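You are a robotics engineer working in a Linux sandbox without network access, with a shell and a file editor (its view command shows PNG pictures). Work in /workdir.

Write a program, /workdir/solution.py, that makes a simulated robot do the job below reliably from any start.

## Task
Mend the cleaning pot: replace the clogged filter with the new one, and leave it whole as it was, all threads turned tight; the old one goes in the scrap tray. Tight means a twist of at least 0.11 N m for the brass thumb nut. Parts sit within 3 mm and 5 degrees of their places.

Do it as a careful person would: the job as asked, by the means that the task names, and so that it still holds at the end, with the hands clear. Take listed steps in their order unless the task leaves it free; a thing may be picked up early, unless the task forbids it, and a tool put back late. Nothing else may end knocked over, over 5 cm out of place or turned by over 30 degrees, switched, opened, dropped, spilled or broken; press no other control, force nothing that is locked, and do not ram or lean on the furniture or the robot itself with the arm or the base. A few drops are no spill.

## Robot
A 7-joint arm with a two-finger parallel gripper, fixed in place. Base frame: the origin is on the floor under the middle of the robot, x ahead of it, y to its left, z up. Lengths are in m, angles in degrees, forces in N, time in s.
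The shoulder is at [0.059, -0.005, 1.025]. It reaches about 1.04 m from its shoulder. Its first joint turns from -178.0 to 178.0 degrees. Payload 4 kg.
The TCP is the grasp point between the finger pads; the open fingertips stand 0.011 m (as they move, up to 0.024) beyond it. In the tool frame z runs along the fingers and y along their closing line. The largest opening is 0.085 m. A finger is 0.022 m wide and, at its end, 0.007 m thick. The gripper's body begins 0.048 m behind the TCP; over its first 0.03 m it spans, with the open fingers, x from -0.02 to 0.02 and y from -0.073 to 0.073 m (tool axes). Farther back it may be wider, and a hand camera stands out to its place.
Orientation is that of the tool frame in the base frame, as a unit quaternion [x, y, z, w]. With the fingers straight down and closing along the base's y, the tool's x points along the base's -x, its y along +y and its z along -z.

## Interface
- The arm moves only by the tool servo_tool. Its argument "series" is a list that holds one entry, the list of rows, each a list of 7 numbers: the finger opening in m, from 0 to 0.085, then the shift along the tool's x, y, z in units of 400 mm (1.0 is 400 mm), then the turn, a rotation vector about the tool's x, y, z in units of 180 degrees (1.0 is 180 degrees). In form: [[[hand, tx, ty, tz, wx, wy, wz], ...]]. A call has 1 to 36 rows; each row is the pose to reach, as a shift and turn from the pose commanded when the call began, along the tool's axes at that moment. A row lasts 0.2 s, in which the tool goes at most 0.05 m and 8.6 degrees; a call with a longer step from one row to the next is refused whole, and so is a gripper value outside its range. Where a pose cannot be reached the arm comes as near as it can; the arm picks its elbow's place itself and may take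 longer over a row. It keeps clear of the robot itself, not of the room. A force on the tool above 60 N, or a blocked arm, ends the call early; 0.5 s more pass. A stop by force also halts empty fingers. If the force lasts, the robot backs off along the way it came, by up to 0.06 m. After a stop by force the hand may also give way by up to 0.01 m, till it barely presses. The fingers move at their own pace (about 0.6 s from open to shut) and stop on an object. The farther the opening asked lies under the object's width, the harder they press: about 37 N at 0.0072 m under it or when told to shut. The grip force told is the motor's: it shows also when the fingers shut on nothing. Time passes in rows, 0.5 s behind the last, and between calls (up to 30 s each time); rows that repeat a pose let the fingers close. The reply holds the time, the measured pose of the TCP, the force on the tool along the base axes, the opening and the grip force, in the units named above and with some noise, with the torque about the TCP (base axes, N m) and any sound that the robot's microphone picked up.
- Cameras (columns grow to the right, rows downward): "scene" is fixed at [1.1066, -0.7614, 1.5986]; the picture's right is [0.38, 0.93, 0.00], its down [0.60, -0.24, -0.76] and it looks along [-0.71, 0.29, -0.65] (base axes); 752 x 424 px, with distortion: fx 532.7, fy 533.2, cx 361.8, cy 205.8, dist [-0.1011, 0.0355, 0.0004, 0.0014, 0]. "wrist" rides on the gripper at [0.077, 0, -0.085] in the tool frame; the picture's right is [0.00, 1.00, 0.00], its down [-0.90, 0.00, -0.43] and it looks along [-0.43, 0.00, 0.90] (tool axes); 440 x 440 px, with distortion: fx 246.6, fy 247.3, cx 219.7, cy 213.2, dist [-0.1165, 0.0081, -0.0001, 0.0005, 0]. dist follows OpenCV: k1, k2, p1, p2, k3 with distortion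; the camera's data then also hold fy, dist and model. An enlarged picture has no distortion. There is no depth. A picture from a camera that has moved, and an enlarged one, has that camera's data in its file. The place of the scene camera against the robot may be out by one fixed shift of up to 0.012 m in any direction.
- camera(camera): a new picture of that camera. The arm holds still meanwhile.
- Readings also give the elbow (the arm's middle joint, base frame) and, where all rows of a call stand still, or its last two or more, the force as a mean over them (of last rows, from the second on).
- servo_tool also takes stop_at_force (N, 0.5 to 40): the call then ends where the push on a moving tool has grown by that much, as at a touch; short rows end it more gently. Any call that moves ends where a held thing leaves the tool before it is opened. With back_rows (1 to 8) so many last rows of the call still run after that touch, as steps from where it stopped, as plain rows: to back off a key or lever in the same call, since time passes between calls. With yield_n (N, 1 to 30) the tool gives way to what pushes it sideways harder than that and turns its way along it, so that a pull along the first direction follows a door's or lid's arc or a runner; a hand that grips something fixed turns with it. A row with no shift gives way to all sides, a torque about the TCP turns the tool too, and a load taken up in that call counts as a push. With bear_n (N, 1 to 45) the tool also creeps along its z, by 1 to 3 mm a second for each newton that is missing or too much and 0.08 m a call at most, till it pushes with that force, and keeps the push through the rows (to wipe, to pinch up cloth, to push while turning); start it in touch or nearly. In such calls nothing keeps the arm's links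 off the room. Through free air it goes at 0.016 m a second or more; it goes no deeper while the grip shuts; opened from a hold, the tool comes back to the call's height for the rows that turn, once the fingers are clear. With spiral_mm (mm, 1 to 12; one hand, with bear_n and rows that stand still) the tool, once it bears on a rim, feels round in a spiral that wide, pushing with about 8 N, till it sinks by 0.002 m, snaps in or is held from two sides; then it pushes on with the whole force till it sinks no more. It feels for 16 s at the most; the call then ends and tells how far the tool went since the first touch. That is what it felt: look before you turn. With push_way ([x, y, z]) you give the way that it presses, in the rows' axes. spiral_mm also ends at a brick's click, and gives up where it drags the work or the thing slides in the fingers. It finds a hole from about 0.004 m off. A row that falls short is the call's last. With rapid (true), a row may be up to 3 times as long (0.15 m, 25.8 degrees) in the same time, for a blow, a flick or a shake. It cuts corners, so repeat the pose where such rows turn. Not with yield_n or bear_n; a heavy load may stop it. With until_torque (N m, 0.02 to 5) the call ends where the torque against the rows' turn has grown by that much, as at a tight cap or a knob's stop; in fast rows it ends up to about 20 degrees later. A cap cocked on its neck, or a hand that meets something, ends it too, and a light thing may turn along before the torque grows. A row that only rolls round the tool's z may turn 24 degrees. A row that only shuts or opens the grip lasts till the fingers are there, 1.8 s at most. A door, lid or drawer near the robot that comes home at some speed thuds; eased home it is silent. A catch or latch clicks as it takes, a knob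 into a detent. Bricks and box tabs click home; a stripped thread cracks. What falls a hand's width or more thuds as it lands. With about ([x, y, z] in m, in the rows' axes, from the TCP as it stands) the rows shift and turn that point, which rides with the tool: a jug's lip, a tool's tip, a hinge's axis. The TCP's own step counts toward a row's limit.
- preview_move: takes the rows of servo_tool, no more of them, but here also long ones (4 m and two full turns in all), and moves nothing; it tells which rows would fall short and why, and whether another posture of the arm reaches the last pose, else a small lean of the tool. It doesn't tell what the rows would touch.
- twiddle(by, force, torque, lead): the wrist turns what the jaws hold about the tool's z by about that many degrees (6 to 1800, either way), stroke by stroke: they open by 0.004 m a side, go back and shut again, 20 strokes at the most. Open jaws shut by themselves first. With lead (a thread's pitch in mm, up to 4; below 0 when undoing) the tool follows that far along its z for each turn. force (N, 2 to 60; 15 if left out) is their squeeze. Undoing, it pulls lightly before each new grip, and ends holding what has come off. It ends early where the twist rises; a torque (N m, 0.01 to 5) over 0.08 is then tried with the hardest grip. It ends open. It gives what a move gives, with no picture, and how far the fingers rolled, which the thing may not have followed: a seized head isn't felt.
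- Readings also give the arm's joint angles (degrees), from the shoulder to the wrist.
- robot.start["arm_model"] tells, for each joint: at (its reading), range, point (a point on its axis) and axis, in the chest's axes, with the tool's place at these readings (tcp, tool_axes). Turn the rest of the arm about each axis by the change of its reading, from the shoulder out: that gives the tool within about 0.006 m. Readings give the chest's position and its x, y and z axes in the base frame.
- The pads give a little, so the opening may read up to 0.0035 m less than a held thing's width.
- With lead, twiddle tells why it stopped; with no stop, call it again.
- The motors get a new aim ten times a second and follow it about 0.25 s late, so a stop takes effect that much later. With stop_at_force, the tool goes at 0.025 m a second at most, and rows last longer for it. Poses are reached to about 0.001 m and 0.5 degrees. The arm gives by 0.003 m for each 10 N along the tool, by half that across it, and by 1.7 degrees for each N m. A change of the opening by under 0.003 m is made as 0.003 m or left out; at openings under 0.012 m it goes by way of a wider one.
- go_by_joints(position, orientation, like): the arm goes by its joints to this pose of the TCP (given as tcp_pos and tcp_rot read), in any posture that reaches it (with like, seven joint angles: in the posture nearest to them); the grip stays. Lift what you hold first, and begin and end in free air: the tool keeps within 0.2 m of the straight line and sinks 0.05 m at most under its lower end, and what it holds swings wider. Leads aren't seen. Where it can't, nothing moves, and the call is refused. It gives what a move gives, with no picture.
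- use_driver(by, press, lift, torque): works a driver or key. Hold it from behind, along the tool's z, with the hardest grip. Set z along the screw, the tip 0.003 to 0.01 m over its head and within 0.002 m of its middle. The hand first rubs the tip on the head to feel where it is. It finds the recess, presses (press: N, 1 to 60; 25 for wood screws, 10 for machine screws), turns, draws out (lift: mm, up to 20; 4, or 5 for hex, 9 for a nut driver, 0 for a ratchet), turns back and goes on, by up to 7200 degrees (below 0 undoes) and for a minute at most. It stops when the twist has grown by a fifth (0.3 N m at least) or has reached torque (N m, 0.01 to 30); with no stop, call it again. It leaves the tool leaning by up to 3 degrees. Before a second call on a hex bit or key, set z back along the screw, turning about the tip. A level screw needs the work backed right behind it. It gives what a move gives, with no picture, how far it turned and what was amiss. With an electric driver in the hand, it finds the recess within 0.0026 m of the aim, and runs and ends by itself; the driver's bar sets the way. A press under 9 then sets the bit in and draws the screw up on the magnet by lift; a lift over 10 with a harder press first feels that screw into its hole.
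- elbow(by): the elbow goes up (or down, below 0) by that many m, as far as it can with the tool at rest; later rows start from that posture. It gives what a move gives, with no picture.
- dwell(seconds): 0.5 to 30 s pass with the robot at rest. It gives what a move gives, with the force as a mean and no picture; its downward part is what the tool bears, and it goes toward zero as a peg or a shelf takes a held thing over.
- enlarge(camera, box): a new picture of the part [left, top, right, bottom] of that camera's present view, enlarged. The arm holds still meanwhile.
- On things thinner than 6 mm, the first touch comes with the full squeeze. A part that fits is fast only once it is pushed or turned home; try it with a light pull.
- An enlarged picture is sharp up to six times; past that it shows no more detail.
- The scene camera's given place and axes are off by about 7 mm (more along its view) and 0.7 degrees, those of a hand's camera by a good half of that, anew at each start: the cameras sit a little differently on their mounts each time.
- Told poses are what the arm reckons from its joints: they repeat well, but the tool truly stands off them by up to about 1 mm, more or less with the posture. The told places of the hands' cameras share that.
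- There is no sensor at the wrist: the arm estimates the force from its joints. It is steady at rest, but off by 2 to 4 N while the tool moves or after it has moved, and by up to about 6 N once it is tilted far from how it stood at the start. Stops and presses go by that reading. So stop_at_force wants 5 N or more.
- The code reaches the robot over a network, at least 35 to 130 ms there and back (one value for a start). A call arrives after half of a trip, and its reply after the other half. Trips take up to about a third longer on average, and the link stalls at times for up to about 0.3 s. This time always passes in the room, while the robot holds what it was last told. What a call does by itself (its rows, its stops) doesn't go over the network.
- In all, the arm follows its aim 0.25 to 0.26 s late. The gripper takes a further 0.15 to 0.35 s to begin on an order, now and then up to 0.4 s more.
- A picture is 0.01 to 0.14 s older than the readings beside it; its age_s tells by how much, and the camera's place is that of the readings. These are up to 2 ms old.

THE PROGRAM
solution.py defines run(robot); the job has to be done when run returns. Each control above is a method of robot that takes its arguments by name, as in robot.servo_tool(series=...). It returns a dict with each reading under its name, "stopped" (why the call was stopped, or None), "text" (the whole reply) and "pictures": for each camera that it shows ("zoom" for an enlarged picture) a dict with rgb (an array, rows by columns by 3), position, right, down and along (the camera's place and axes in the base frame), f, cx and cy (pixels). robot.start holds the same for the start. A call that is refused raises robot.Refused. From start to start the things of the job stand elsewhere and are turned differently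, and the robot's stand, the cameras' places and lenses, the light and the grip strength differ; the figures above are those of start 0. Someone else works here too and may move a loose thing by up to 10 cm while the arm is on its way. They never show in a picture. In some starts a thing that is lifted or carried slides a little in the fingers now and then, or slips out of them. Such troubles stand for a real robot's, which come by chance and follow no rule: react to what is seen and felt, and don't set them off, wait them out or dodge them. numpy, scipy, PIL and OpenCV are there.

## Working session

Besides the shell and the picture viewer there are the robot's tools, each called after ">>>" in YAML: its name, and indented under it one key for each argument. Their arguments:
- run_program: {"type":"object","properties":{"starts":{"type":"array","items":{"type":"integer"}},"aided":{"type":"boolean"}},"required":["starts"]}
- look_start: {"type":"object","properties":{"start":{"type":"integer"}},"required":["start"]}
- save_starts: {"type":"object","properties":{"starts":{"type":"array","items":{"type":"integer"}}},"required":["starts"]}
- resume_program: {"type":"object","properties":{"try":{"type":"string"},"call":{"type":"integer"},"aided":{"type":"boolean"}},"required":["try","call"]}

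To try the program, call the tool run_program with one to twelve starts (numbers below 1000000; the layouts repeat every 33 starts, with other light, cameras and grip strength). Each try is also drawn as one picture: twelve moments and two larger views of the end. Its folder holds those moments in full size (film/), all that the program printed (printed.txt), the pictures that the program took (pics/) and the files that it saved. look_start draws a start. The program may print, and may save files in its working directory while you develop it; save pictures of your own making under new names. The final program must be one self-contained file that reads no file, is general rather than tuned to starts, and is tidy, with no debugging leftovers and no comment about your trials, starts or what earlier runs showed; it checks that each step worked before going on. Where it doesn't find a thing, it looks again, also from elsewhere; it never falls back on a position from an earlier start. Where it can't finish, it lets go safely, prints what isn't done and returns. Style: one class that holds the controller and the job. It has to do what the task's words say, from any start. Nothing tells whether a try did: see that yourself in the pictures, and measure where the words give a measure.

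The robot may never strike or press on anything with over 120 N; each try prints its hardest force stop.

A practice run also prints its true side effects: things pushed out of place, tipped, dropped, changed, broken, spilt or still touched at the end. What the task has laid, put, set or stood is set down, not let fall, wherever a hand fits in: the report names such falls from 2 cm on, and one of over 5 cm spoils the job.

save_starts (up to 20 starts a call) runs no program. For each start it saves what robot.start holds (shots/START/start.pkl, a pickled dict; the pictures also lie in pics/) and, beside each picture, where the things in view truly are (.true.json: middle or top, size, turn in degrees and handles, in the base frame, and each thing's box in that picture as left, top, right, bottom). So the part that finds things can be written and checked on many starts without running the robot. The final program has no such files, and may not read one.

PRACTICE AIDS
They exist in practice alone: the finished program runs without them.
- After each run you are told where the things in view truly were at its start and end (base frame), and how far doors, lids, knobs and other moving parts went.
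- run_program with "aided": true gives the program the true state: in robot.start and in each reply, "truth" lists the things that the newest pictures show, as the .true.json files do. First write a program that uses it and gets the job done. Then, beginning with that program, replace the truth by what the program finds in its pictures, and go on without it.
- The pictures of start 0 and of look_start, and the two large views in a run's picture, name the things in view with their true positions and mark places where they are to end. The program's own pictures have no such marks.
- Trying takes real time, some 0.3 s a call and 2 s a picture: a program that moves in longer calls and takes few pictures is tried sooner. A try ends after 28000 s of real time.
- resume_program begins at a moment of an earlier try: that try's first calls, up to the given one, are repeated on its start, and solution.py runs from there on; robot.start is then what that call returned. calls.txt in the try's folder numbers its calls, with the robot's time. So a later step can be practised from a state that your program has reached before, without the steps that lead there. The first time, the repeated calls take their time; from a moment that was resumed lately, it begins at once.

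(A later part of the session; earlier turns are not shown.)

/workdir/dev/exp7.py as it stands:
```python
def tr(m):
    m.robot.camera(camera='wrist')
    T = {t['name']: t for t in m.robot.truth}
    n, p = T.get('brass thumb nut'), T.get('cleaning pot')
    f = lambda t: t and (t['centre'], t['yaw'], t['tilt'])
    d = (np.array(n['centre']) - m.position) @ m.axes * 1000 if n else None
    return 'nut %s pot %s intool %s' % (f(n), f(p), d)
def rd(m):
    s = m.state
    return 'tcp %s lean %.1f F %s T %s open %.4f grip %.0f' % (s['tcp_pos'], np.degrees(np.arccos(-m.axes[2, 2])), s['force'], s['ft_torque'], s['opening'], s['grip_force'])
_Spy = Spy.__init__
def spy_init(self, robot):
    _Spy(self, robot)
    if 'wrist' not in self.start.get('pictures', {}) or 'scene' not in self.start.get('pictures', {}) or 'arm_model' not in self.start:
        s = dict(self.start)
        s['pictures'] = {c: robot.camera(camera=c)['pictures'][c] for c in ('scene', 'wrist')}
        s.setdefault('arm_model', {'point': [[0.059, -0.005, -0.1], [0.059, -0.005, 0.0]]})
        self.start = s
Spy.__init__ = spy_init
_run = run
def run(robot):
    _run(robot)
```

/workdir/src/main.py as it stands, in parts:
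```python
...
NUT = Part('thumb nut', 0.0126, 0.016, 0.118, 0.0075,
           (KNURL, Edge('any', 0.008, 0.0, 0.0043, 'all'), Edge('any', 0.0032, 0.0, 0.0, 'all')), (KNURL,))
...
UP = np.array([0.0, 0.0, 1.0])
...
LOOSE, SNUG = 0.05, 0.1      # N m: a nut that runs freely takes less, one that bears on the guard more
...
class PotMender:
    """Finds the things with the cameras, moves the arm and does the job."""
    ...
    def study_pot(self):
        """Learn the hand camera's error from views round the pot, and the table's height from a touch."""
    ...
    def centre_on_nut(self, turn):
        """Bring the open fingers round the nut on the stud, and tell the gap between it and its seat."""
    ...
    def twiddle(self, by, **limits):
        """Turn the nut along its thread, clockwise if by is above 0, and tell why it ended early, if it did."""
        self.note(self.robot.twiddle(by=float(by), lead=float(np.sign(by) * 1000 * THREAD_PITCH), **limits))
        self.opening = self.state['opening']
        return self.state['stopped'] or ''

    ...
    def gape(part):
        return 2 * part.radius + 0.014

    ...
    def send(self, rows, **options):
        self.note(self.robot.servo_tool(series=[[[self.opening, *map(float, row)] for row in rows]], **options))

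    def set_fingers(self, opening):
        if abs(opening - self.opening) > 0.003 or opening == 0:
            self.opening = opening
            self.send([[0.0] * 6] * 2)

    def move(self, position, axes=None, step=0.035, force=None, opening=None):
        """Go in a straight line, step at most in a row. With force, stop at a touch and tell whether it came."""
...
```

>>> run_program:
  starts: [63,68,72,59]
  aided: true

```text
start 63: the program ran to its end; ended at 1081 s after 897 calls; force stops 0; side effects: none; picture: runs/041_start63/film.png
truly, at the start (base frame, m): cleaning pot middle [0.26, -0.46, 0.803], turned 167.0 degrees; new filter middle [0.41, -0.535, 0.753], turned -86.0 degrees; blue filter guard middle [0.257, -0.459, 0.843], turned 167.0 degrees; brass thumb nut middle [0.257, -0.459, 0.866], turned 167.0 degrees; scrap tray top [0.114, -0.538, 0.744], turned 166.0 degrees
truly, at the end (base frame, m): cleaning pot middle [0.259, -0.461, 0.803], turned 154.0 degrees; new filter middle [0.41, -0.535, 0.753], turned -86.0 degrees; blue filter guard middle [0.256, -0.46, 0.843], turned 154.0 degrees; brass thumb nut middle [0.256, -0.46, 0.866], turned 124.0 degrees; clogged filter middle [0.257, -0.46, 0.841], turned 155.0 degrees; scrap tray top [0.114, -0.538, 0.744], turned 166.0 degrees; scrap tray middle [0.114, -0.538, 0.749], turned 166.0 degrees

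start 68: the program ran to its end; ended at 1032 s after 893 calls; force stops 0; side effects: none; picture: runs/041_start68/film.png
truly, at the start (base frame, m): cleaning pot middle [0.374, -0.55, 0.803], turned -175.0 degrees; new filter middle [0.378, -0.633, 0.753], turned -79.0 degrees; blue filter guard middle [0.371, -0.55, 0.843], turned -175.0 degrees; brass thumb nut middle [0.371, -0.55, 0.866], turned -175.0 degrees; scrap tray top [0.093, -0.604, 0.744], turned 169.0 degrees; scrap tray middle [0.093, -0.604, 0.749], turned 169.0 degrees
truly, at the end (base frame, m): cleaning pot middle [0.375, -0.55, 0.803], turned -176.0 degrees; new filter middle [0.378, -0.633, 0.753], turned -79.0 degrees; blue filter guard middle [0.372, -0.55, 0.843], turned -176.0 degrees; brass thumb nut middle [0.372, -0.55, 0.866], turned 160.0 degrees; clogged filter middle [0.372, -0.55, 0.841], turned -176.0 degrees; scrap tray top [0.093, -0.604, 0.744], turned 169.0 degrees; scrap tray middle [0.093, -0.604, 0.749], turned 169.0 degrees

start 72: the program ran to its end; ended at 1055 s after 896 calls; force stops 0; side effects: none; picture: runs/041_start72/film.png
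truly, at the start (base frame, m): cleaning pot middle [0.282, -0.546, 0.803], turned 180.0 degrees; new filter middle [0.429, -0.655, 0.753], turned -95.0 degrees; blue filter guard middle [0.279, -0.546, 0.843], turned 180.0 degrees; brass thumb nut middle [0.279, -0.546, 0.866], turned 180.0 degrees; scrap tray top [0.12, -0.596, 0.744], turned -174.0 degrees
truly, at the end (base frame, m): cleaning pot middle [0.283, -0.545, 0.803], turned 179.0 degrees; new filter middle [0.429, -0.655, 0.753], turned -95.0 degrees; blue filter guard middle [0.279, -0.545, 0.843], turned 179.0 degrees; brass thumb nut middle [0.279, -0.545, 0.866], turned 156.0 degrees; clogged filter middle [0.279, -0.545, 0.841], turned 179.0 degrees; scrap tray top [0.12, -0.596, 0.744], turned -174.0 degrees; scrap tray middle [0.12, -0.596, 0.749], turned -174.0 degrees

start 59: the program ran to its end; ended at 1006 s after 894 calls; force stops 0; side effects: none; picture: runs/041_start59/film.png
truly, at the start (base frame, m): cleaning pot middle [0.311, -0.598, 0.803], turned 177.0 degrees; new filter middle [0.438, -0.543, 0.753], turned -78.0 degrees; blue filter guard middle [0.307, -0.597, 0.843], turned 177.0 degrees; brass thumb nut middle [0.307, -0.597, 0.866], turned 177.0 degrees; scrap tray top [0.12, -0.525, 0.744], turned -168.0 degrees; scrap tray middle [0.12, -0.525, 0.749], turned -168.0 degrees
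truly, at the end (base frame, m): cleaning pot middle [0.311, -0.598, 0.803], turned 175.0 degrees; new filter middle [0.438, -0.543, 0.753], turned -78.0 degrees; blue filter guard middle [0.307, -0.598, 0.843], turned 175.0 degrees; brass thumb nut middle [0.308, -0.598, 0.866], turned 151.0 degrees; clogged filter middle [0.308, -0.598, 0.841], turned 175.0 degrees; scrap tray top [0.12, -0.525, 0.744], turned -168.0 degrees; scrap tray middle [0.12, -0.525, 0.749], turned -168.0 degrees
```

```bash
cd /workdir && for s in 63 68 72 59; do echo == $s; grep " X " runs/041_start$s/log.txt | cut -c1-700; done
```

```text
== 63
  46.5 X open 0.5 0.051 +- 0.007 (first 0.046 last 0.056)
  46.5 X open 5 0.058 +- 0.004 (first 0.057 last 0.058)
 165.5 X shut (0.0, 167.0) 0.111 +- 0.010 (first 0.103 last 0.118) 41.6
 236.5 X ccw (-22.0, 166.0) 0.047 +- 0.005 (first 0.046 last 0.048)
 306.2 X cw (-10.0, 166.0) 0.049 +- 0.007 (first 0.053 last 0.045)
 375.9 X cw (-4.0, 166.0) 0.114 +- 0.010 (first 0.112 last 0.116)
 445.4 X cw (3.0, 166.0) 0.111 +- 0.012 (first 0.115 last 0.108)
 515.0 X cw (10.0, 166.0) 0.076 +- 0.012 (first 0.083 last 0.068)
 584.5 X cw (16.0, 166.0) 0.198 +- 0.018 (first 0.211 last 0.186)
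 654.1 X cw (20.0, 165.0) 0.088 +- 0.032 (first 0.093 last 0.082)
 723.6 X cw (24.0, 165.0) 0.131 +- 0.031 (first 0.151 last 0.110)
 793.1 X cw (26.0, 163.0) 0.075 +- 0.033 (first 0.075 last 0.076)
 862.5 X cw (29.0, 161.0) 0.103 +- 0.033 (first 0.108 last 0.099)
 932.1 X cw (30.0, 158.0) 0.111 +- 0.033 (first 0.114 last 0.108)
1001.6 X open (31.0, 157.0) -0.047 +- 0.005 (first -0.048 last -0.046)
1080.8 X text clock: 1080.8 | tcp_pos: [0.2563, -0.4596, 0.8828] | tcp_rot: [-0.635, 0.772, 0.003, 0.001] | force: [0.9, 1.2, -1.0] | mean force: [0.87, 1.21, -1.14] | ft_torque: [-0.16, 0.11, 0.13] | opening: 0.0382 | grip_force: 0.0 | joint angles: [-51.4, 36.4, 25.1, 89.8, -17.2, 58.0, -19.5] | elbow: [0.2121, -0.2009, 1.3619] | chest position: [-0.0001, -0.0001, 1.0247] | chest axes: [[1.0, 0.0, 0.0], [0.0, 1.0, 0.0], [0.0, 0.0, 1.0]] | fingers rolled: 0.0 | strokes: 2 | stopped: the twist at the wrist rose to the torque asked for
== 68
  44.1 X open 0.5 -0.078 +- 0.006 (first -0.075 last -0.081)
  44.1 X open 5 -0.077 +- 0.007 (first -0.077 last -0.078)
 157.9 X shut (0.0, -175.0) -0.093 +- 0.007 (first -0.091 last -0.095) 25.7
 225.6 X ccw (-22.0, -175.0) -0.076 +- 0.008 (first -0.078 last -0.073)
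 292.5 X cw (-11.0, -175.0) -0.092 +- 0.012 (first -0.085 last -0.099)
 358.7 X cw (-6.0, -175.0) -0.008 +- 0.009 (first -0.005 last -0.010)
 425.1 X cw (-4.0, -175.0) -0.224 +- 0.012 (first -0.215 last -0.232)
 491.8 X cw (-3.0, -175.0) -0.078 +- 0.013 (first -0.081 last -0.076)
 558.0 X cw (1.0, -175.0) -0.135 +- 0.014 (first -0.142 last -0.129)
 624.4 X cw (5.0, -175.0) -0.052 +- 0.012 (first -0.048 last -0.056)
 690.8 X cw (10.0, -175.0) -0.070 +- 0.013 (first -0.072 last -0.068)
 757.0 X cw (15.0, -175.0) -0.053 +- 0.012 (first -0.049 last -0.057)
 823.2 X cw (18.0, -175.0) -0.015 +- 0.017 (first -0.019 last -0.010)
 889.6 X cw (22.0, -175.0) -0.105 +- 0.027 (first -0.099 last -0.112)
 955.7 X open (22.0, -176.0) -0.138 +- 0.007 (first -0.137 last -0.139)
1032.1 X text clock: 1032.1 | tcp_pos: [0.3724, -0.5503, 0.8826] | tcp_rot: [-0.671, 0.741, 0.003, 0.002] | force: [2.4, 2.6, 0.5] | mean force: [2.36, 2.71, 0.54] | ft_torque: [-0.34, 0.29, -0.02] | opening: 0.0387 | grip_force: 0.0 | joint angles: [-66.4, 53.4, -14.7, 53.7, 12.1, 74.5, -41.6] | elbow: [0.1901, -0.311, 1.2769] | chest position: [0.0, -0.0001, 1.0247] | chest axes: [[1.0, 0.0, 0.0], [0.0, 1.0, 0.0], [0.0, 0.0, 1.0]] | fingers rolled: 0.0 | strokes: 2 | stopped: the twist at the wrist rose to the torque asked for
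== 72
  47.1 X open 0.5 0.037 +- 0.012 (first 0.037 last 0.039)
  47.1 X open 5 0.033 +- 0.012 (first 0.033 last 0.032)
 162.2 X shut (0.0, 180.0) 0.044 +- 0.014 (first 0.039 last 0.049) 24.8
 231.2 X ccw (-22.0, 180.0) -0.020 +- 0.012 (first -0.018 last -0.022)
 299.3 X cw (-11.0, 180.0) 0.006 +- 0.011 (first 0.002 last 0.010)
 367.1 X cw (-10.0, -180.0) -0.045 +- 0.016 (first -0.039 last -0.052)
 434.7 X cw (-6.0, -180.0) 0.064 +- 0.018 (first 0.052 last 0.075)
 502.5 X cw (-2.0, -180.0) -0.046 +- 0.019 (first -0.034 last -0.057)
 570.1 X cw (3.0, -180.0) 0.062 +- 0.016 (first 0.061 last 0.064)
 637.8 X cw (8.0, -180.0) 0.046 +- 0.015 (first 0.048 last 0.045)
 706.0 X cw (13.0, 180.0) 0.126 +- 0.017 (first 0.130 last 0.121)
 773.7 X cw (17.0, 180.0) 0.082 +- 0.029 (first 0.096 last 0.067)
 841.5 X cw (20.0, 180.0) 0.118 +- 0.026 (first 0.130 last 0.106)
 909.2 X cw (22.0, 179.0) 0.123 +- 0.022 (first 0.122 last 0.124)
 976.8 X open (23.0, 179.0) 0.029 +- 0.011 (first 0.027 last 0.031)
1054.4 X text clock: 1054.4 | tcp_pos: [0.2791, -0.5452, 0.8824] | tcp_rot: [-0.619, 0.786, 0.001, -0.001] | force: [0.3, 0.6, 2.0] | mean force: [0.27, 0.77, 2.01] | ft_torque: [-0.05, 0.03, 0.04] | opening: 0.0387 | grip_force: 0.0 | joint angles: [-68.8, 45.6, -1.2, 68.2, 1.0, 66.2, -36.1] | elbow: [0.164, -0.2821, 1.3191] | chest position: [-0.0, 0.0001, 1.0249] | chest axes: [[1.0, 0.0, 0.0], [0.0, 1.0, 0.0], [0.0, 0.0, 1.0]] | fingers rolled: 1.0 | strokes: 2 | stopped: the twist at the wrist rose to the torque asked for
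== 59
  44.4 X open 0.5 0.033 +- 0.007 (first 0.035 last 0.033)
  44.4 X open 5 0.032 +- 0.011 (first 0.040 last 0.023)
 156.5 X shut (0.0, 177.0) -0.077 +- 0.008 (first -0.073 last -0.081) 29.5
 222.6 X ccw (-22.0, 177.0) -0.055 +- 0.008 (first -0.055 last -0.055)
 287.4 X cw (-10.0, 177.0) -0.063 +- 0.009 (first -0.062 last -0.064)
 351.6 X cw (-5.0, 177.0) 0.151 +- 0.008 (first 0.154 last 0.147)
 416.2 X cw (0.0, 177.0) 0.020 +- 0.014 (first 0.026 last 0.014)
 480.4 X cw (4.0, 177.0) 0.053 +- 0.013 (first 0.052 last 0.054)
 544.9 X cw (6.0, 177.0) -0.073 +- 0.009 (first -0.071 last -0.075)
 609.1 X cw (8.0, 177.0) -0.051 +- 0.016 (first -0.056 last -0.045)
 673.5 X cw (12.0, 177.0) 0.082 +- 0.018 (first 0.090 last 0.074)
 737.9 X cw (16.0, 177.0) -0.010 +- 0.021 (first 0.000 last -0.020)
 802.5 X cw (19.0, 177.0) 0.149 +- 0.026 (first 0.155 last 0.143)
 867.0 X cw (23.0, 177.0) -0.005 +- 0.027 (first 0.008 last -0.018)
 931.3 X open (23.0, 176.0) 0.016 +- 0.007 (first 0.020 last 0.012)
1006.2 X text clock: 1006.2 | tcp_pos: [0.3079, -0.5977, 0.8821] | tcp_rot: [-0.62, 0.785, -0.001, 0.001] | force: [1.1, 0.6, -1.8] | mean force: [1.19, 0.55, -1.76] | ft_torque: [-0.26, 0.18, -0.09] | opening: 0.0388 | grip_force: 0.1 | joint angles: [-71.0, 54.9, -9.1, 49.6, 7.6, 75.9, -39.5] | elbow: [0.167, -0.3269, 1.267] | chest position: [0.0, -0.0001, 1.0248] | chest axes: [[1.0, 0.0, 0.0], [0.0, 1.0, 0.0], [0.0, 0.0, 1.0]] | fingers rolled: 1.0 | strokes: 2 | stopped: the twist at the wrist rose to the torque asked for
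```

```bash
cd /workdir && grep -n "def send" -A32 src/main.py && grep -n "def set_fingers" -A14 src/main.py && grep -n "def settle" -A20 src/main.py && grep -n "def move" -A32 src/main.py
```

```text
1095:    def send(self, rows, **options):
1096-        self.note(self.robot.servo_tool(series=[[[self.opening, *map(float, row)] for row in rows]], **options))
1097-
1098-    def set_fingers(self, opening):
1099-        if abs(opening - self.opening) > 0.003 or opening == 0:
1100-            self.opening = opening
1101-            self.send([[0.0] * 6] * 2)
1102-
1103-    def move(self, position, axes=None, step=0.035, force=None, opening=None):
1104-        """Go in a straight line, step at most in a row. With force, stop at a touch and tell whether it came."""
1105-        start = self.position
1106-        turn, lean = self.attitude(start, self.axes)
1107-        end_turn, end_lean = self.attitude(position, self.axes if axes is None else axes)
1108-        wrist = self.state['joint angles'][6]
1109-        turn = wrist + (turn - wrist + 180) % 360 - 180
1110-        if axes is None:
1111-            end_turn = turn + (end_turn - turn + 180) % 360 - 180
1112-
1113-        def pose(share):
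1114-            point = start + share * (position - start)
1115-            tilted = Rotation.from_rotvec(lean + share * (end_lean - lean), degrees=True).as_matrix()
1116-            return point, self.leaned_into_reach(point, tilted @ self.frame(point, turn + share * (end_turn - turn)))
1117-
1118-        shares = np.linspace(0, 1, 25)
1119-        rotations = Rotation.from_matrix([pose(share)[1] for share in shares])
1120-        turns = np.degrees((rotations[:-1].inv() * rotations[1:]).magnitude())
1121-        effort = np.r_[0, np.cumsum(np.maximum(turns / 7.5, np.linalg.norm(position - start) / 24 / step) + 1e-6)]
1122-        marks = np.linspace(0, effort[-1], int(np.ceil(effort[-1])) + 1)[1:]
1123-        poses = [pose(share) for share in np.interp(marks, effort, shares)]
1124-        self.opening = self.opening if opening is None else opening
1125-        origin, basis = start, self.axes
1126-        for first in range(0, len(poses), 22):
1127-            batch = poses[first:first + 22]
1098:    def set_fingers(self, opening):
1099-        if abs(opening - self.opening) > 0.003 or opening == 0:
1100-            self.opening = opening
1101-            self.send([[0.0] * 6] * 2)
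1102-
1103-    def move(self, position, axes=None, step=0.035, force=None, opening=None):
1104-        """Go in a straight line, step at most in a row. With force, stop at a touch and tell whether it came."""
1105-        start = self.position
1106-        turn, lean = self.attitude(start, self.axes)
1107-        end_turn, end_lean = self.attitude(position, self.axes if axes is None else axes)
1108-        wrist = self.state['joint angles'][6]
1109-        turn = wrist + (turn - wrist + 180) % 360 - 180
1110-        if axes is None:
1111-            end_turn = turn + (end_turn - turn + 180) % 360 - 180
1112-
1137:    def settle(self, position, axes):
1138-        """Nudge the tool until it reads as near to the position as the arm can hold it."""
1139-        for attempt in range(7):
1140-            error = position - self.position
1141-            if np.linalg.norm(error[:2]) < (0.0004 if attempt < 3 else 0.0007) and abs(error[2]) < 0.001:
1142-                return
1143-            self.move(self.position + error * (1.0 if np.linalg.norm(error) > 0.002 else 0.7), axes, step=0.01)
1144-
1145-    def rise(self):
1146-        if self.position[2] < self.table + CRUISE - 0.01:
1147-            self.move(np.array([*self.position[:2], self.table + CRUISE]))
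1148-
1149-    def travel(self, position, axes, opening=None):
1150-        """Go to over the position, high enough to clear the pot."""
1151-        above = np.array([*position[:2], max(position[2], self.table + CRUISE)])
1152-        self.rise()
1153-        self.move(above, axes, step=0.025 if self.held else 0.04, opening=opening)
1154-
1155-    def approach(self, position, axes, opening=None):
1156-        """Come straight down on the position, feeling the last part of the way."""
1157-        self.travel(position, axes, opening)
1103:    def move(self, position, axes=None, step=0.035, force=None, opening=None):
1104-        """Go in a straight line, step at most in a row. With force, stop at a touch and tell whether it came."""
1105-        start = self.position
1106-        turn, lean = self.attitude(start, self.axes)
1107-        end_turn, end_lean = self.attitude(position, self.axes if axes is None else axes)
1108-        wrist = self.state['joint angles'][6]
1109-        turn = wrist + (turn - wrist + 180) % 360 - 180
1110-        if axes is None:
1111-            end_turn = turn + (end_turn - turn + 180) % 360 - 180
1112-
1113-        def pose(share):
1114-            point = start + share * (position - start)
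1115-            tilted = Rotation.from_rotvec(lean + share * (end_lean - lean), degrees=True).as_matrix()
1116-            return point, self.leaned_into_reach(point, tilted @ self.frame(point, turn + share * (end_turn - turn)))
1117-
1118-        shares = np.linspace(0, 1, 25)
1119-        rotations = Rotation.from_matrix([pose(share)[1] for share in shares])
1120-        turns = np.degrees((rotations[:-1].inv() * rotations[1:]).magnitude())
1121-        effort = np.r_[0, np.cumsum(np.maximum(turns / 7.5, np.linalg.norm(position - start) / 24 / step) + 1e-6)]
1122-        marks = np.linspace(0, effort[-1], int(np.ceil(effort[-1])) + 1)[1:]
1123-        poses = [pose(share) for share in np.interp(marks, effort, shares)]
1124-        self.opening = self.opening if opening is None else opening
1125-        origin, basis = start, self.axes
1126-        for first in range(0, len(poses), 22):
1127-            batch = poses[first:first + 22]
1128-            self.send([[*(point - origin) @ basis / 0.4, *Rotation.from_matrix(basis.T @ frame).as_rotvec() / np.pi]
1129-                       for point, frame in batch], **({'stop_at_force': force} if force else {}))
1130-            if force and 'force' in (self.state['stopped'] or ''):
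1131-                return True
1132-            origin, basis = batch[-1]
1133-            if self.state['stopped'] or np.linalg.norm(self.position - origin) > 0.012:
1134-                raise RuntimeError(f'the arm stopped short: {self.state["stopped"] or "out of reach"}')
1135-        return False
```

```bash
cd /workdir && cat > dev/j12.py <<'EOF'
def rel(m):
    m.robot.camera(camera='wrist')
    T = {t['name']: t for t in m.robot.truth}
    n, p = T['brass thumb nut'], T['cleaning pot']
    r = (p['yaw'] - n['yaw'])
    if not hasattr(m, 'r0'): m.r0 = r
    return (r - m.r0 + 180) % 360 - 180, p['yaw']
def turn(m, by, step=2, **o): m.send([[0, 0, 0, 0, 0, t / 180] for t in np.linspace(0, by, int(abs(by) / step) + 1)[1:]], **o)
def back(m):
    for _ in range(3):
        a = rel(m)[0]
        if a < -18: return
        m.centre_on_nut(0); m.set_fingers(0.0); m.move(m.position - 0.003 * UP); turn(m, -25 - a, 3); m.set_fingers(m.gape(NUT))
def job(m):
    m.study_pot(); m.centre_on_nut(0); rel(m)
    for k in range(3):
        for th in (0.04, 0.07, 0.11, 0.15, 0.2):
            back(m); a0 = rel(m)
            m.centre_on_nut(0); m.set_fingers(0.0); turn(m, -2, 1); turn(m, 3, 1); t0 = m.state['ft_torque'][2]; j0 = m.state['joint angles'][6]
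            turn(m, 54, 1.5, until_torque=th); s = m.state; a = rel(m)
            m.set_fingers(m.gape(NUT))
            m.p('X until', th, a0, '->', a, 'rolled %.1f' % (s['joint angles'][6] - j0), (s['stopped'] or '-')[:12], 'T', t0, s['ft_torque'][2], 'open', m.state['ft_torque'][2], rel(m), 'grip', s['grip_force'])
EOF
cat src/main.py dev/tail.py dev/exp7.py dev/j12.py > solution.py
```

```text
(no output)
```

>>> run_program:
  starts: [63,68,72,59]
  aided: true

```text
start 63: the program ran to its end; ended at 387 s after 365 calls; force stops 0; side effects: none; picture: runs/042_start63/film.png
truly, at the start (base frame, m): cleaning pot middle [0.26, -0.46, 0.803], turned 167.0 degrees; new filter middle [0.41, -0.535, 0.753], turned -86.0 degrees; blue filter guard middle [0.257, -0.459, 0.843], turned 167.0 degrees; brass thumb nut middle [0.257, -0.459, 0.866], turned 167.0 degrees; scrap tray top [0.114, -0.538, 0.744], turned 166.0 degrees
truly, at the end (base frame, m): cleaning pot middle [0.26, -0.46, 0.803], turned 167.0 degrees; new filter middle [0.41, -0.535, 0.753], turned -86.0 degrees; blue filter guard middle [0.257, -0.459, 0.843], turned 166.0 degrees; brass thumb nut middle [0.257, -0.459, 0.866], turned 155.0 degrees; clogged filter middle [0.257, -0.46, 0.841], turned 167.0 degrees; scrap tray top [0.114, -0.538, 0.744], turned 166.0 degrees; scrap tray middle [0.114, -0.538, 0.749], turned 166.0 degrees

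start 68: the program ran to its end; ended at 401 s after 397 calls; force stops 0; side effects: none; picture: runs/042_start68/film.png
truly, at the start (base frame, m): cleaning pot middle [0.374, -0.55, 0.803], turned -175.0 degrees; new filter middle [0.378, -0.633, 0.753], turned -79.0 degrees; blue filter guard middle [0.371, -0.55, 0.843], turned -175.0 degrees; brass thumb nut middle [0.371, -0.55, 0.866], turned -175.0 degrees; scrap tray top [0.093, -0.604, 0.744], turned 169.0 degrees; scrap tray middle [0.093, -0.604, 0.749], turned 169.0 degrees
truly, at the end (base frame, m): cleaning pot middle [0.38, -0.546, 0.803], turned 158.0 degrees; new filter middle [0.378, -0.633, 0.753], turned -79.0 degrees; blue filter guard middle [0.377, -0.545, 0.843], turned 157.0 degrees; brass thumb nut middle [0.376, -0.545, 0.866], turned 143.0 degrees; clogged filter middle [0.377, -0.545, 0.841], turned 157.0 degrees; scrap tray top [0.093, -0.604, 0.744], turned 169.0 degrees; scrap tray middle [0.093, -0.604, 0.749], turned 169.0 degrees

start 72: the program ran to its end; ended at 430 s after 404 calls; force stops 0; side effects: none; picture: runs/042_start72/film.png
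truly, at the start (base frame, m): cleaning pot middle [0.282, -0.546, 0.803], turned 180.0 degrees; new filter middle [0.429, -0.655, 0.753], turned -95.0 degrees; blue filter guard middle [0.279, -0.546, 0.843], turned 180.0 degrees; brass thumb nut middle [0.279, -0.546, 0.866], turned 180.0 degrees; scrap tray top [0.12, -0.596, 0.744], turned -174.0 degrees
truly, at the end (base frame, m): cleaning pot middle [0.282, -0.546, 0.803], turned 180.0 degrees; new filter middle [0.429, -0.655, 0.753], turned -95.0 degrees; blue filter guard middle [0.278, -0.546, 0.843], turned 179.0 degrees; brass thumb nut middle [0.279, -0.546, 0.866], turned 172.0 degrees; clogged filter middle [0.278, -0.546, 0.841], turned 180.0 degrees; scrap tray top [0.12, -0.596, 0.744], turned -174.0 degrees; scrap tray middle [0.12, -0.596, 0.749], turned -174.0 degrees

start 59: the program ran to its end; ended at 344 s after 358 calls; force stops 0; side effects: none; picture: runs/042_start59/film.png
truly, at the start (base frame, m): cleaning pot middle [0.311, -0.598, 0.803], turned 177.0 degrees; new filter middle [0.438, -0.543, 0.753], turned -78.0 degrees; blue filter guard middle [0.307, -0.597, 0.843], turned 177.0 degrees; brass thumb nut middle [0.307, -0.597, 0.866], turned 177.0 degrees; scrap tray top [0.12, -0.525, 0.744], turned -168.0 degrees; scrap tray middle [0.12, -0.525, 0.749], turned -168.0 degrees
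truly, at the end (base frame, m): cleaning pot middle [0.31, -0.598, 0.803], turned 176.0 degrees; new filter middle [0.438, -0.543, 0.753], turned -78.0 degrees; blue filter guard middle [0.307, -0.598, 0.843], turned 176.0 degrees; brass thumb nut middle [0.307, -0.598, 0.866], turned 159.0 degrees; clogged filter middle [0.307, -0.598, 0.841], turned 176.0 degrees; scrap tray top [0.12, -0.525, 0.744], turned -168.0 degrees; scrap tray middle [0.12, -0.525, 0.749], turned -168.0 degrees
```

```bash
cd /workdir && for s in 63 68 72 59; do echo == $s; grep " X " runs/042_start$s/log.txt | cut -c1-300; done
```

```text
== 63
  71.2 X until 0.04 (-24.0, 167.0) -> (-21.0, 166.0) rolled -2.5 stopped in r T 0.06 0.09 open 0.09 (-21.0, 166.0) grip 41.7
  80.4 X until 0.07 (-21.0, 166.0) -> (-12.0, 166.0) rolled -6.8 stopped in r T 0.13 0.07 open 0.08 (-12.0, 166.0) grip 41.8
  96.6 X until 0.11 (-25.0, 166.0) -> (-19.0, 166.0) rolled -4.4 stopped in r T 0.07 0.04 open 0.02 (-19.0, 166.0) grip 41.3
 109.3 X until 0.15 (-19.0, 166.0) -> (7.0, 166.0) rolled -20.2 stopped in r T 0.14 0.07 open 0.07 (7.0, 166.0) grip 42.1
 142.2 X until 0.2 (-25.0, 166.0) -> (2.0, 166.0) rolled -21.3 stopped in r T 0.07 0.04 open 0.12 (2.0, 166.0) grip 41.9
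 167.0 X until 0.04 (-25.0, 166.0) -> (-16.0, 166.0) rolled -6.7 stopped in r T 0.06 0.05 open 0.05 (-16.0, 166.0) grip 42.0
 182.1 X until 0.07 (-24.0, 166.0) -> (-21.0, 166.0) rolled -2.2 stopped in r T 0.01 0.02 open 0.03 (-21.0, 166.0) grip 41.9
 193.4 X until 0.11 (-21.0, 166.0) -> (0.0, 166.0) rolled -16.7 stopped in r T 0.11 0.18 open 0.23 (0.0, 166.0) grip 42.0
 220.1 X until 0.15 (-25.0, 166.0) -> (0.0, 166.0) rolled -19.5 stopped in r T 0.1 0.08 open 0.14 (0.0, 166.0) grip 41.7
 248.0 X until 0.2 (-24.0, 166.0) -> (14.0, 166.0) rolled -31.3 stopped in r T 0.12 -0.03 open 0.15 (14.0, 166.0) grip 41.9
 279.6 X until 0.04 (-25.0, 166.0) -> (2.0, 166.0) rolled -22.0 stopped in r T 0.24 0.18 open 0.16 (2.0, 166.0) grip 41.5
 305.0 X until 0.07 (-24.0, 166.0) -> (-15.0, 166.0) rolled -6.9 stopped in r T 0.13 0.17 open 0.16 (-15.0, 166.0) grip 41.7
 323.8 X until 0.11 (-25.0, 166.0) -> (-1.0, 166.0) rolled -19.3 stopped in r T 0.14 0.09 open 0.13 (-1.0, 166.0) grip 41.8
 355.7 X until 0.15 (-25.0, 166.0) -> (11.0, 166.0) rolled -28.5 stopped in r T 0.14 0.02 open 0.11 (11.0, 166.0) grip 41.5
 387.1 X until 0.2 (-24.0, 167.0) -> (12.0, 167.0) rolled -29.0 stopped in r T 0.08 0.04 open 0.15 (12.0, 167.0) grip 41.9
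== 68
  69.7 X until 0.04 (-26.0, -175.0) -> (-22.0, -175.0) rolled -2.4 stopped in r T -0.04 -0.07 open -0.04 (-22.0, -175.0) grip 25.7
  78.5 X until 0.07 (-22.0, -175.0) -> (-15.0, -175.0) rolled -5.3 stopped in r T -0.04 -0.05 open -0.03 (-15.0, -175.0) grip 25.9
  96.5 X until 0.11 (-24.0, -175.0) -> (-16.0, -175.0) rolled -6.6 stopped in r T -0.09 -0.02 open -0.05 (-16.0, -175.0) grip 26.4
 122.7 X until 0.15 (-23.0, -175.0) -> (10.0, -176.0) rolled -32.0 stopped in r T 0.0 -0.08 open -0.04 (10.0, -176.0) grip 25.5
 161.8 X until 0.2 (-21.0, -176.0) -> (13.0, -178.0) rolled -49.4 - T 0.0 -0.05 open -0.08 (14.0, -178.0) grip 25.7
 190.1 X until 0.04 (-22.0, -178.0) -> (-20.0, -178.0) rolled -0.7 stopped in r T -0.07 -0.01 open -0.01 (-20.0, -178.0) grip 25.8
 200.7 X until 0.07 (-20.0, -178.0) -> (-13.0, -178.0) rolled -5.1 stopped in r T -0.05 0.0 open 0.0 (-13.0, -178.0) grip 25.6
 220.1 X until 0.11 (-25.0, -178.0) -> (-20.0, -178.0) rolled -3.4 stopped in r T -0.11 -0.09 open -0.08 (-20.0, -178.0) grip 25.8
 234.3 X until 0.15 (-20.0, -178.0) -> (8.0, -178.0) rolled -23.2 stopped in r T -0.09 -0.03 open 0.0 (8.0, -178.0) grip 25.7
 273.2 X until 0.2 (-23.0, -178.0) -> (5.0, 160.0) rolled -43.5 stopped in r T -0.06 0.01 open -0.01 (5.0, 160.0) grip 25.7
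 298.1 X until 0.04 (-25.0, 160.0) -> (-22.0, 160.0) rolled -2.0 stopped in r T -0.03 -0.03 open -0.04 (-22.0, 160.0) grip 26.2
 310.7 X until 0.07 (-22.0, 160.0) -> (-1.0, 160.0) rolled -18.9 stopped in r T -0.01 -0.05 open 0.0 (-1.0, 160.0) grip 25.9
 338.4 X until 0.11 (-26.0, 160.0) -> (3.0, 160.0) rolled -32.0 stopped in r T -0.05 -0.14 open -0.1 (3.0, 160.0) grip 26.1
 365.6 X until 0.15 (-26.0, 160.0) -> (-4.0, 159.0) rolled -21.5 stopped in r T -0.11 -0.02 open -0.02 (-4.0, 159.0) grip 25.7
 401.0 X until 0.2 (-25.0, 159.0) -> (15.0, 158.0) rolled -46.2 stopped in r T -0.09 -0.23 open -0.12 (15.0, 158.0) grip 26.2
== 72
  66.1 X until 0.04 (-25.0, 180.0) -> (-23.0, 180.0) rolled -0.7 stopped in r T -0.07 -0.1 open -0.07 (-23.0, 180.0) grip 24.6
  74.6 X until 0.07 (-23.0, 180.0) -> (-18.0, 180.0) rolled -4.0 stopped in r T -0.01 0.01 open 0.03 (-18.0, 180.0) grip 25.3
  96.6 X until 0.11 (-25.0, 180.0) -> (12.0, 180.0) rolled -40.6 stopped in r T 0.07 -0.11 open -0.05 (12.0, 180.0) grip 24.1
 136.9 X until 0.15 (-24.0, 180.0) -> (9.0, 180.0) rolled -27.5 stopped in r T 0.0 -0.06 open -0.08 (9.0, 180.0) grip 24.5
 170.2 X until 0.2 (-22.0, 180.0) -> (-1.0, 180.0) rolled -16.1 stopped in r T 0.01 -0.03 open 0.03 (-1.0, 180.0) grip 24.7
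 196.0 X until 0.04 (-25.0, 180.0) -> (-13.0, 180.0) rolled -10.2 stopped in r T 0.06 -0.04 open -0.03 (-13.0, 180.0) grip 25.0
 212.6 X until 0.07 (-21.0, 180.0) -> (-18.0, 180.0) rolled -2.0 stopped in r T -0.06 0.09 open 0.1 (-18.0, 180.0) grip 25.4
 236.2 X until 0.11 (-25.0, 180.0) -> (6.0, 180.0) rolled -34.9 stopped in r T 0.03 0.02 open 0.06 (6.0, 180.0) grip 25.2
 265.3 X until 0.15 (-25.0, 180.0) -> (4.0, 180.0) rolled -27.5 stopped in r T 0.02 0.05 open 0.13 (4.0, 180.0) grip 24.9
 297.3 X until 0.2 (-25.0, 180.0) -> (13.0, 180.0) rolled -42.8 stopped in r T -0.01 -0.16 open -0.04 (13.0, 180.0) grip 24.4
 330.9 X until 0.04 (-25.0, 180.0) -> (-19.0, 180.0) rolled -4.3 stopped in r T -0.03 0.02 open 0.04 (-19.0, 180.0) grip 25.3
 339.3 X until 0.07 (-19.0, 180.0) -> (-12.0, 180.0) rolled -5.3 stopped in r T 0.0 0.06 open 0.09 (-12.0, 180.0) grip 24.1
 356.7 X until 0.11 (-26.0, 180.0) -> (-4.0, 180.0) rolled -17.6 stopped in r T 0.06 -0.02 open 0.0 (-4.0, 180.0) grip 24.8
 386.4 X until 0.15 (-26.0, 180.0) -> (14.0, 180.0) rolled -43.7 stopped in r T 0.06 -0.02 open 0.07 (14.0, 180.0) grip 25.5
 429.6 X until 0.2 (-24.0, 180.0) -> (8.0, 180.0) rolled -37.5 stopped in r T 0.02 -0.06 open -0.05 (8.0, 180.0) grip 24.4
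== 59
  63.4 X until 0.04 (-25.0, 177.0) -> (-19.0, 177.0) rolled -4.2 stopped in r T 0.15 0.01 open 0.0 (-19.0, 177.0) grip 29.9
  73.5 X until 0.07 (-19.0, 177.0) -> (-16.0, 177.0) rolled -1.9 stopped in r T -0.01 -0.07 open -0.09 (-16.0, 177.0) grip 29.2
  91.1 X until 0.11 (-25.0, 177.0) -> (-12.0, 177.0) rolled -10.7 stopped in r T 0.0 0.08 open 0.1 (-12.0, 177.0) grip 29.8
 108.6 X until 0.15 (-25.0, 177.0) -> (-1.0, 177.0) rolled -22.1 stopped in r T 0.05 0.0 open 0.03 (-1.0, 177.0) grip 30.0
 138.0 X until 0.2 (-24.0, 177.0) -> (14.0, 177.0) rolled -33.8 stopped in r T 0.13 -0.14 open -0.03 (14.0, 177.0) grip 29.6
 162.0 X until 0.04 (-21.0, 177.0) -> (-13.0, 177.0) rolled -6.9 stopped in r T 0.09 -0.01 open 0.08 (-13.0, 177.0) grip 29.0
 179.9 X until 0.07 (-25.0, 177.0) -> (-23.0, 177.0) rolled -0.9 stopped in r T -0.02 -0.02 open 0.01 (-23.0, 177.0) grip 30.3
 191.3 X until 0.11 (-23.0, 177.0) -> (-10.0, 177.0) rolled -10.7 stopped in r T -0.02 -0.19 open -0.14 (-10.0, 177.0) grip 30.2
 212.9 X until 0.15 (-26.0, 177.0) -> (17.0, 176.0) rolled -48.6 - T 0.23 -0.07 open 0.02 (17.0, 176.0) grip 29.9
 244.5 X until 0.2 (-24.0, 176.0) -> (9.0, 176.0) rolled -29.1 stopped in r T 0.06 0.09 open 0.15 (9.0, 176.0) grip 29.6
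 267.7 X until 0.04 (-24.0, 176.0) -> (-21.0, 176.0) rolled -2.3 stopped in r T 0.06 0.09 open 0.09 (-21.0, 176.0) grip 29.9
 275.5 X until 0.07 (-21.0, 176.0) -> (-20.0, 176.0) rolled -0.1 stopped in r T -0.18 -0.04 open -0.04 (-20.0, 176.0) grip 29.6
 288.8 X until 0.11 (-20.0, 176.0) -> (-1.0, 176.0) rolled -16.7 stopped in r T 0.02 0.0 open 0.1 (-1.0, 176.0) grip 30.0
 315.8 X until 0.15 (-25.0, 176.0) -> (13.0, 176.0) rolled -33.4 stopped in r T 0.12 -0.06 open 0.07 (13.0, 176.0) grip 29.7
 343.8 X until 0.2 (-22.0, 176.0) -> (17.0, 176.0) rolled -35.0 stopped in r T 0.13 0.01 open 0.07 (17.0, 176.0) grip 30.0
```

```bash
cd /workdir && cat > dev/j13.py <<'EOF'
def rel(m):
    m.robot.camera(camera='wrist')
    T = {t['name']: t for t in m.robot.truth}
    n, p = T['brass thumb nut'], T['cleaning pot']
    r = (p['yaw'] - n['yaw'])
    if not hasattr(m, 'r0'): m.r0 = r
    return (r - m.r0 + 180) % 360 - 180, p['yaw']
def turn(m, by, step=2, **o): m.send([[0, 0, 0, 0, 0, t / 180] for t in np.linspace(0, by, int(abs(by) / step) + 1)[1:]], **o)
def back(m, to):
    for _ in range(5):
        a = rel(m)[0]
        if a < -25: return
        m.centre_on_nut(0); m.set_fingers(0.0); m.move(m.position - 0.005 * UP); turn(m, to - a, 3); m.set_fingers(m.gape(NUT))
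def wrench(m, by, lean):
    m.centre_on_nut(0); m.set_fingers(0.0); m.move(m.position - lean * UP); turn(m, by); s = m.state
    m.set_fingers(m.gape(NUT))
    return 'd %.2f' % (s['ft_torque'][2] - m.state['ft_torque'][2]), 'Fz %.1f' % (s['force'][2] - m.state['force'][2]), s['grip_force']
def job(m):
    m.study_pot(); m.centre_on_nut(0); rel(m)
    for k, (by, lean) in enumerate(((16, 0.002), (16, 0.004), (24, 0.004), (12, 0.004))):
        back(m, -40 - 4 * k); m.p('X undone', by, lean, rel(m))
        m.centre_on_nut(0); r = PotMender.twiddle(m, 200, torque=SNUG); m.p('X snug', r[:9], rel(m))
        for j in range(5):
            d = wrench(m, by, lean); m.p('X roll', rel(m), d)
EOF
cat src/main.py dev/tail.py dev/exp7.py dev/j13.py > solution.py
```

```text
(no output)
```

>>> run_program:
  starts: [63,68,72,59,71,51]
  aided: true

```text
start 63: the program ran to its end; ended at 403 s after 322 calls; force stops 0; side effects: none; picture: runs/043_start63/film.png
truly, at the start (base frame, m): cleaning pot middle [0.26, -0.46, 0.803], turned 167.0 degrees; new filter middle [0.41, -0.535, 0.753], turned -86.0 degrees; blue filter guard middle [0.257, -0.459, 0.843], turned 167.0 degrees; brass thumb nut middle [0.257, -0.459, 0.866], turned 167.0 degrees; scrap tray top [0.114, -0.538, 0.744], turned 166.0 degrees
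truly, at the end (base frame, m): cleaning pot middle [0.26, -0.461, 0.803], turned 164.0 degrees; new filter middle [0.41, -0.535, 0.753], turned -86.0 degrees; blue filter guard middle [0.256, -0.46, 0.843], turned 164.0 degrees; brass thumb nut middle [0.256, -0.46, 0.866], turned 138.0 degrees; clogged filter middle [0.256, -0.46, 0.841], turned 164.0 degrees; scrap tray top [0.114, -0.538, 0.744], turned 166.0 degrees; scrap tray middle [0.114, -0.538, 0.749], turned 166.0 degrees

start 68: the program ran to its end; ended at 393 s after 329 calls; force stops 0; side effects: none; picture: runs/043_start68/film.png
truly, at the start (base frame, m): cleaning pot middle [0.374, -0.55, 0.803], turned -175.0 degrees; new filter middle [0.378, -0.633, 0.753], turned -79.0 degrees; blue filter guard middle [0.371, -0.55, 0.843], turned -175.0 degrees; brass thumb nut middle [0.371, -0.55, 0.866], turned -175.0 degrees; scrap tray top [0.093, -0.604, 0.744], turned 169.0 degrees; scrap tray middle [0.093, -0.604, 0.749], turned 169.0 degrees
truly, at the end (base frame, m): cleaning pot middle [0.375, -0.55, 0.803], turned -177.0 degrees; new filter middle [0.378, -0.633, 0.753], turned -79.0 degrees; blue filter guard middle [0.372, -0.55, 0.843], turned -177.0 degrees; brass thumb nut middle [0.372, -0.55, 0.866], turned 162.0 degrees; clogged filter middle [0.372, -0.55, 0.841], turned -177.0 degrees; scrap tray top [0.093, -0.604, 0.744], turned 169.0 degrees; scrap tray middle [0.093, -0.604, 0.749], turned 169.0 degrees

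start 72: the program ran to its end; ended at 374 s after 304 calls; force stops 0; side effects: none; picture: runs/043_start72/film.png
truly, at the start (base frame, m): cleaning pot middle [0.282, -0.546, 0.803], turned 180.0 degrees; new filter middle [0.429, -0.655, 0.753], turned -95.0 degrees; blue filter guard middle [0.279, -0.546, 0.843], turned 180.0 degrees; brass thumb nut middle [0.279, -0.546, 0.866], turned 180.0 degrees; scrap tray top [0.12, -0.596, 0.744], turned -174.0 degrees
truly, at the end (base frame, m): cleaning pot middle [0.281, -0.547, 0.803], turned 178.0 degrees; new filter middle [0.429, -0.655, 0.753], turned -95.0 degrees; blue filter guard middle [0.277, -0.547, 0.843], turned 178.0 degrees; brass thumb nut middle [0.277, -0.547, 0.866], turned 166.0 degrees; clogged filter middle [0.277, -0.547, 0.841], turned 178.0 degrees; scrap tray top [0.12, -0.596, 0.744], turned -174.0 degrees; scrap tray middle [0.12, -0.596, 0.749], turned -174.0 degrees

start 59: the program ran to its end; ended at 382 s after 325 calls; force stops 0; side effects: none; picture: runs/043_start59/film.png
truly, at the start (base frame, m): cleaning pot middle [0.311, -0.598, 0.803], turned 177.0 degrees; new filter middle [0.438, -0.543, 0.753], turned -78.0 degrees; blue filter guard middle [0.307, -0.597, 0.843], turned 177.0 degrees; brass thumb nut middle [0.307, -0.597, 0.866], turned 177.0 degrees; scrap tray top [0.12, -0.525, 0.744], turned -168.0 degrees; scrap tray middle [0.12, -0.525, 0.749], turned -168.0 degrees
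truly, at the end (base frame, m): cleaning pot middle [0.31, -0.6, 0.803], turned 169.0 degrees; new filter middle [0.438, -0.543, 0.753], turned -78.0 degrees; blue filter guard middle [0.306, -0.6, 0.843], turned 169.0 degrees; brass thumb nut middle [0.307, -0.599, 0.866], turned 143.0 degrees; clogged filter middle [0.306, -0.599, 0.841], turned 169.0 degrees; scrap tray top [0.12, -0.525, 0.744], turned -168.0 degrees; scrap tray middle [0.12, -0.525, 0.749], turned -168.0 degrees

start 71: the program ran to its end; ended at 403 s after 338 calls; force stops 0; side effects: none; picture: runs/043_start71/film.png
truly, at the start (base frame, m): cleaning pot middle [0.154, -0.651, 0.803], turned 149.0 degrees; new filter middle [0.344, -0.641, 0.753], turned -99.0 degrees; blue filter guard middle [0.151, -0.65, 0.843], turned 149.0 degrees; brass thumb nut middle [0.151, -0.65, 0.866], turned 149.0 degrees; scrap tray top [0.015, -0.638, 0.744], turned 180.0 degrees; scrap tray middle [0.015, -0.638, 0.749], turned 180.0 degrees
truly, at the end (base frame, m): cleaning pot middle [0.155, -0.651, 0.803], turned 146.0 degrees; new filter middle [0.344, -0.641, 0.753], turned -99.0 degrees; blue filter guard middle [0.152, -0.648, 0.843], turned 144.0 degrees; brass thumb nut middle [0.152, -0.649, 0.866], turned 130.0 degrees; clogged filter middle [0.152, -0.649, 0.841], turned 145.0 degrees; scrap tray top [0.015, -0.638, 0.744], turned 180.0 degrees; scrap tray middle [0.015, -0.638, 0.749], turned 180.0 degrees

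start 51: the program ran to its end; ended at 380 s after 317 calls; force stops 0; side effects: none; picture: runs/043_start51/film.png
truly, at the start (base frame, m): cleaning pot middle [0.195, -0.684, 0.803], turned 166.0 degrees; new filter middle [0.375, -0.62, 0.753], turned -79.0 degrees; blue filter guard middle [0.192, -0.683, 0.843], turned 166.0 degrees; brass thumb nut middle [0.192, -0.683, 0.866], turned 166.0 degrees; scrap tray top [0.065, -0.638, 0.744], turned 180.0 degrees
truly, at the end (base frame, m): cleaning pot middle [0.195, -0.684, 0.803], turned 165.0 degrees; new filter middle [0.375, -0.62, 0.753], turned -79.0 degrees; blue filter guard middle [0.192, -0.683, 0.843], turned 165.0 degrees; brass thumb nut middle [0.191, -0.683, 0.866], turned 145.0 degrees; clogged filter middle [0.192, -0.683, 0.841], turned 165.0 degrees; scrap tray top [0.065, -0.638, 0.744], turned 180.0 degrees; scrap tray middle [0.065, -0.638, 0.749], turned 180.0 degrees
```

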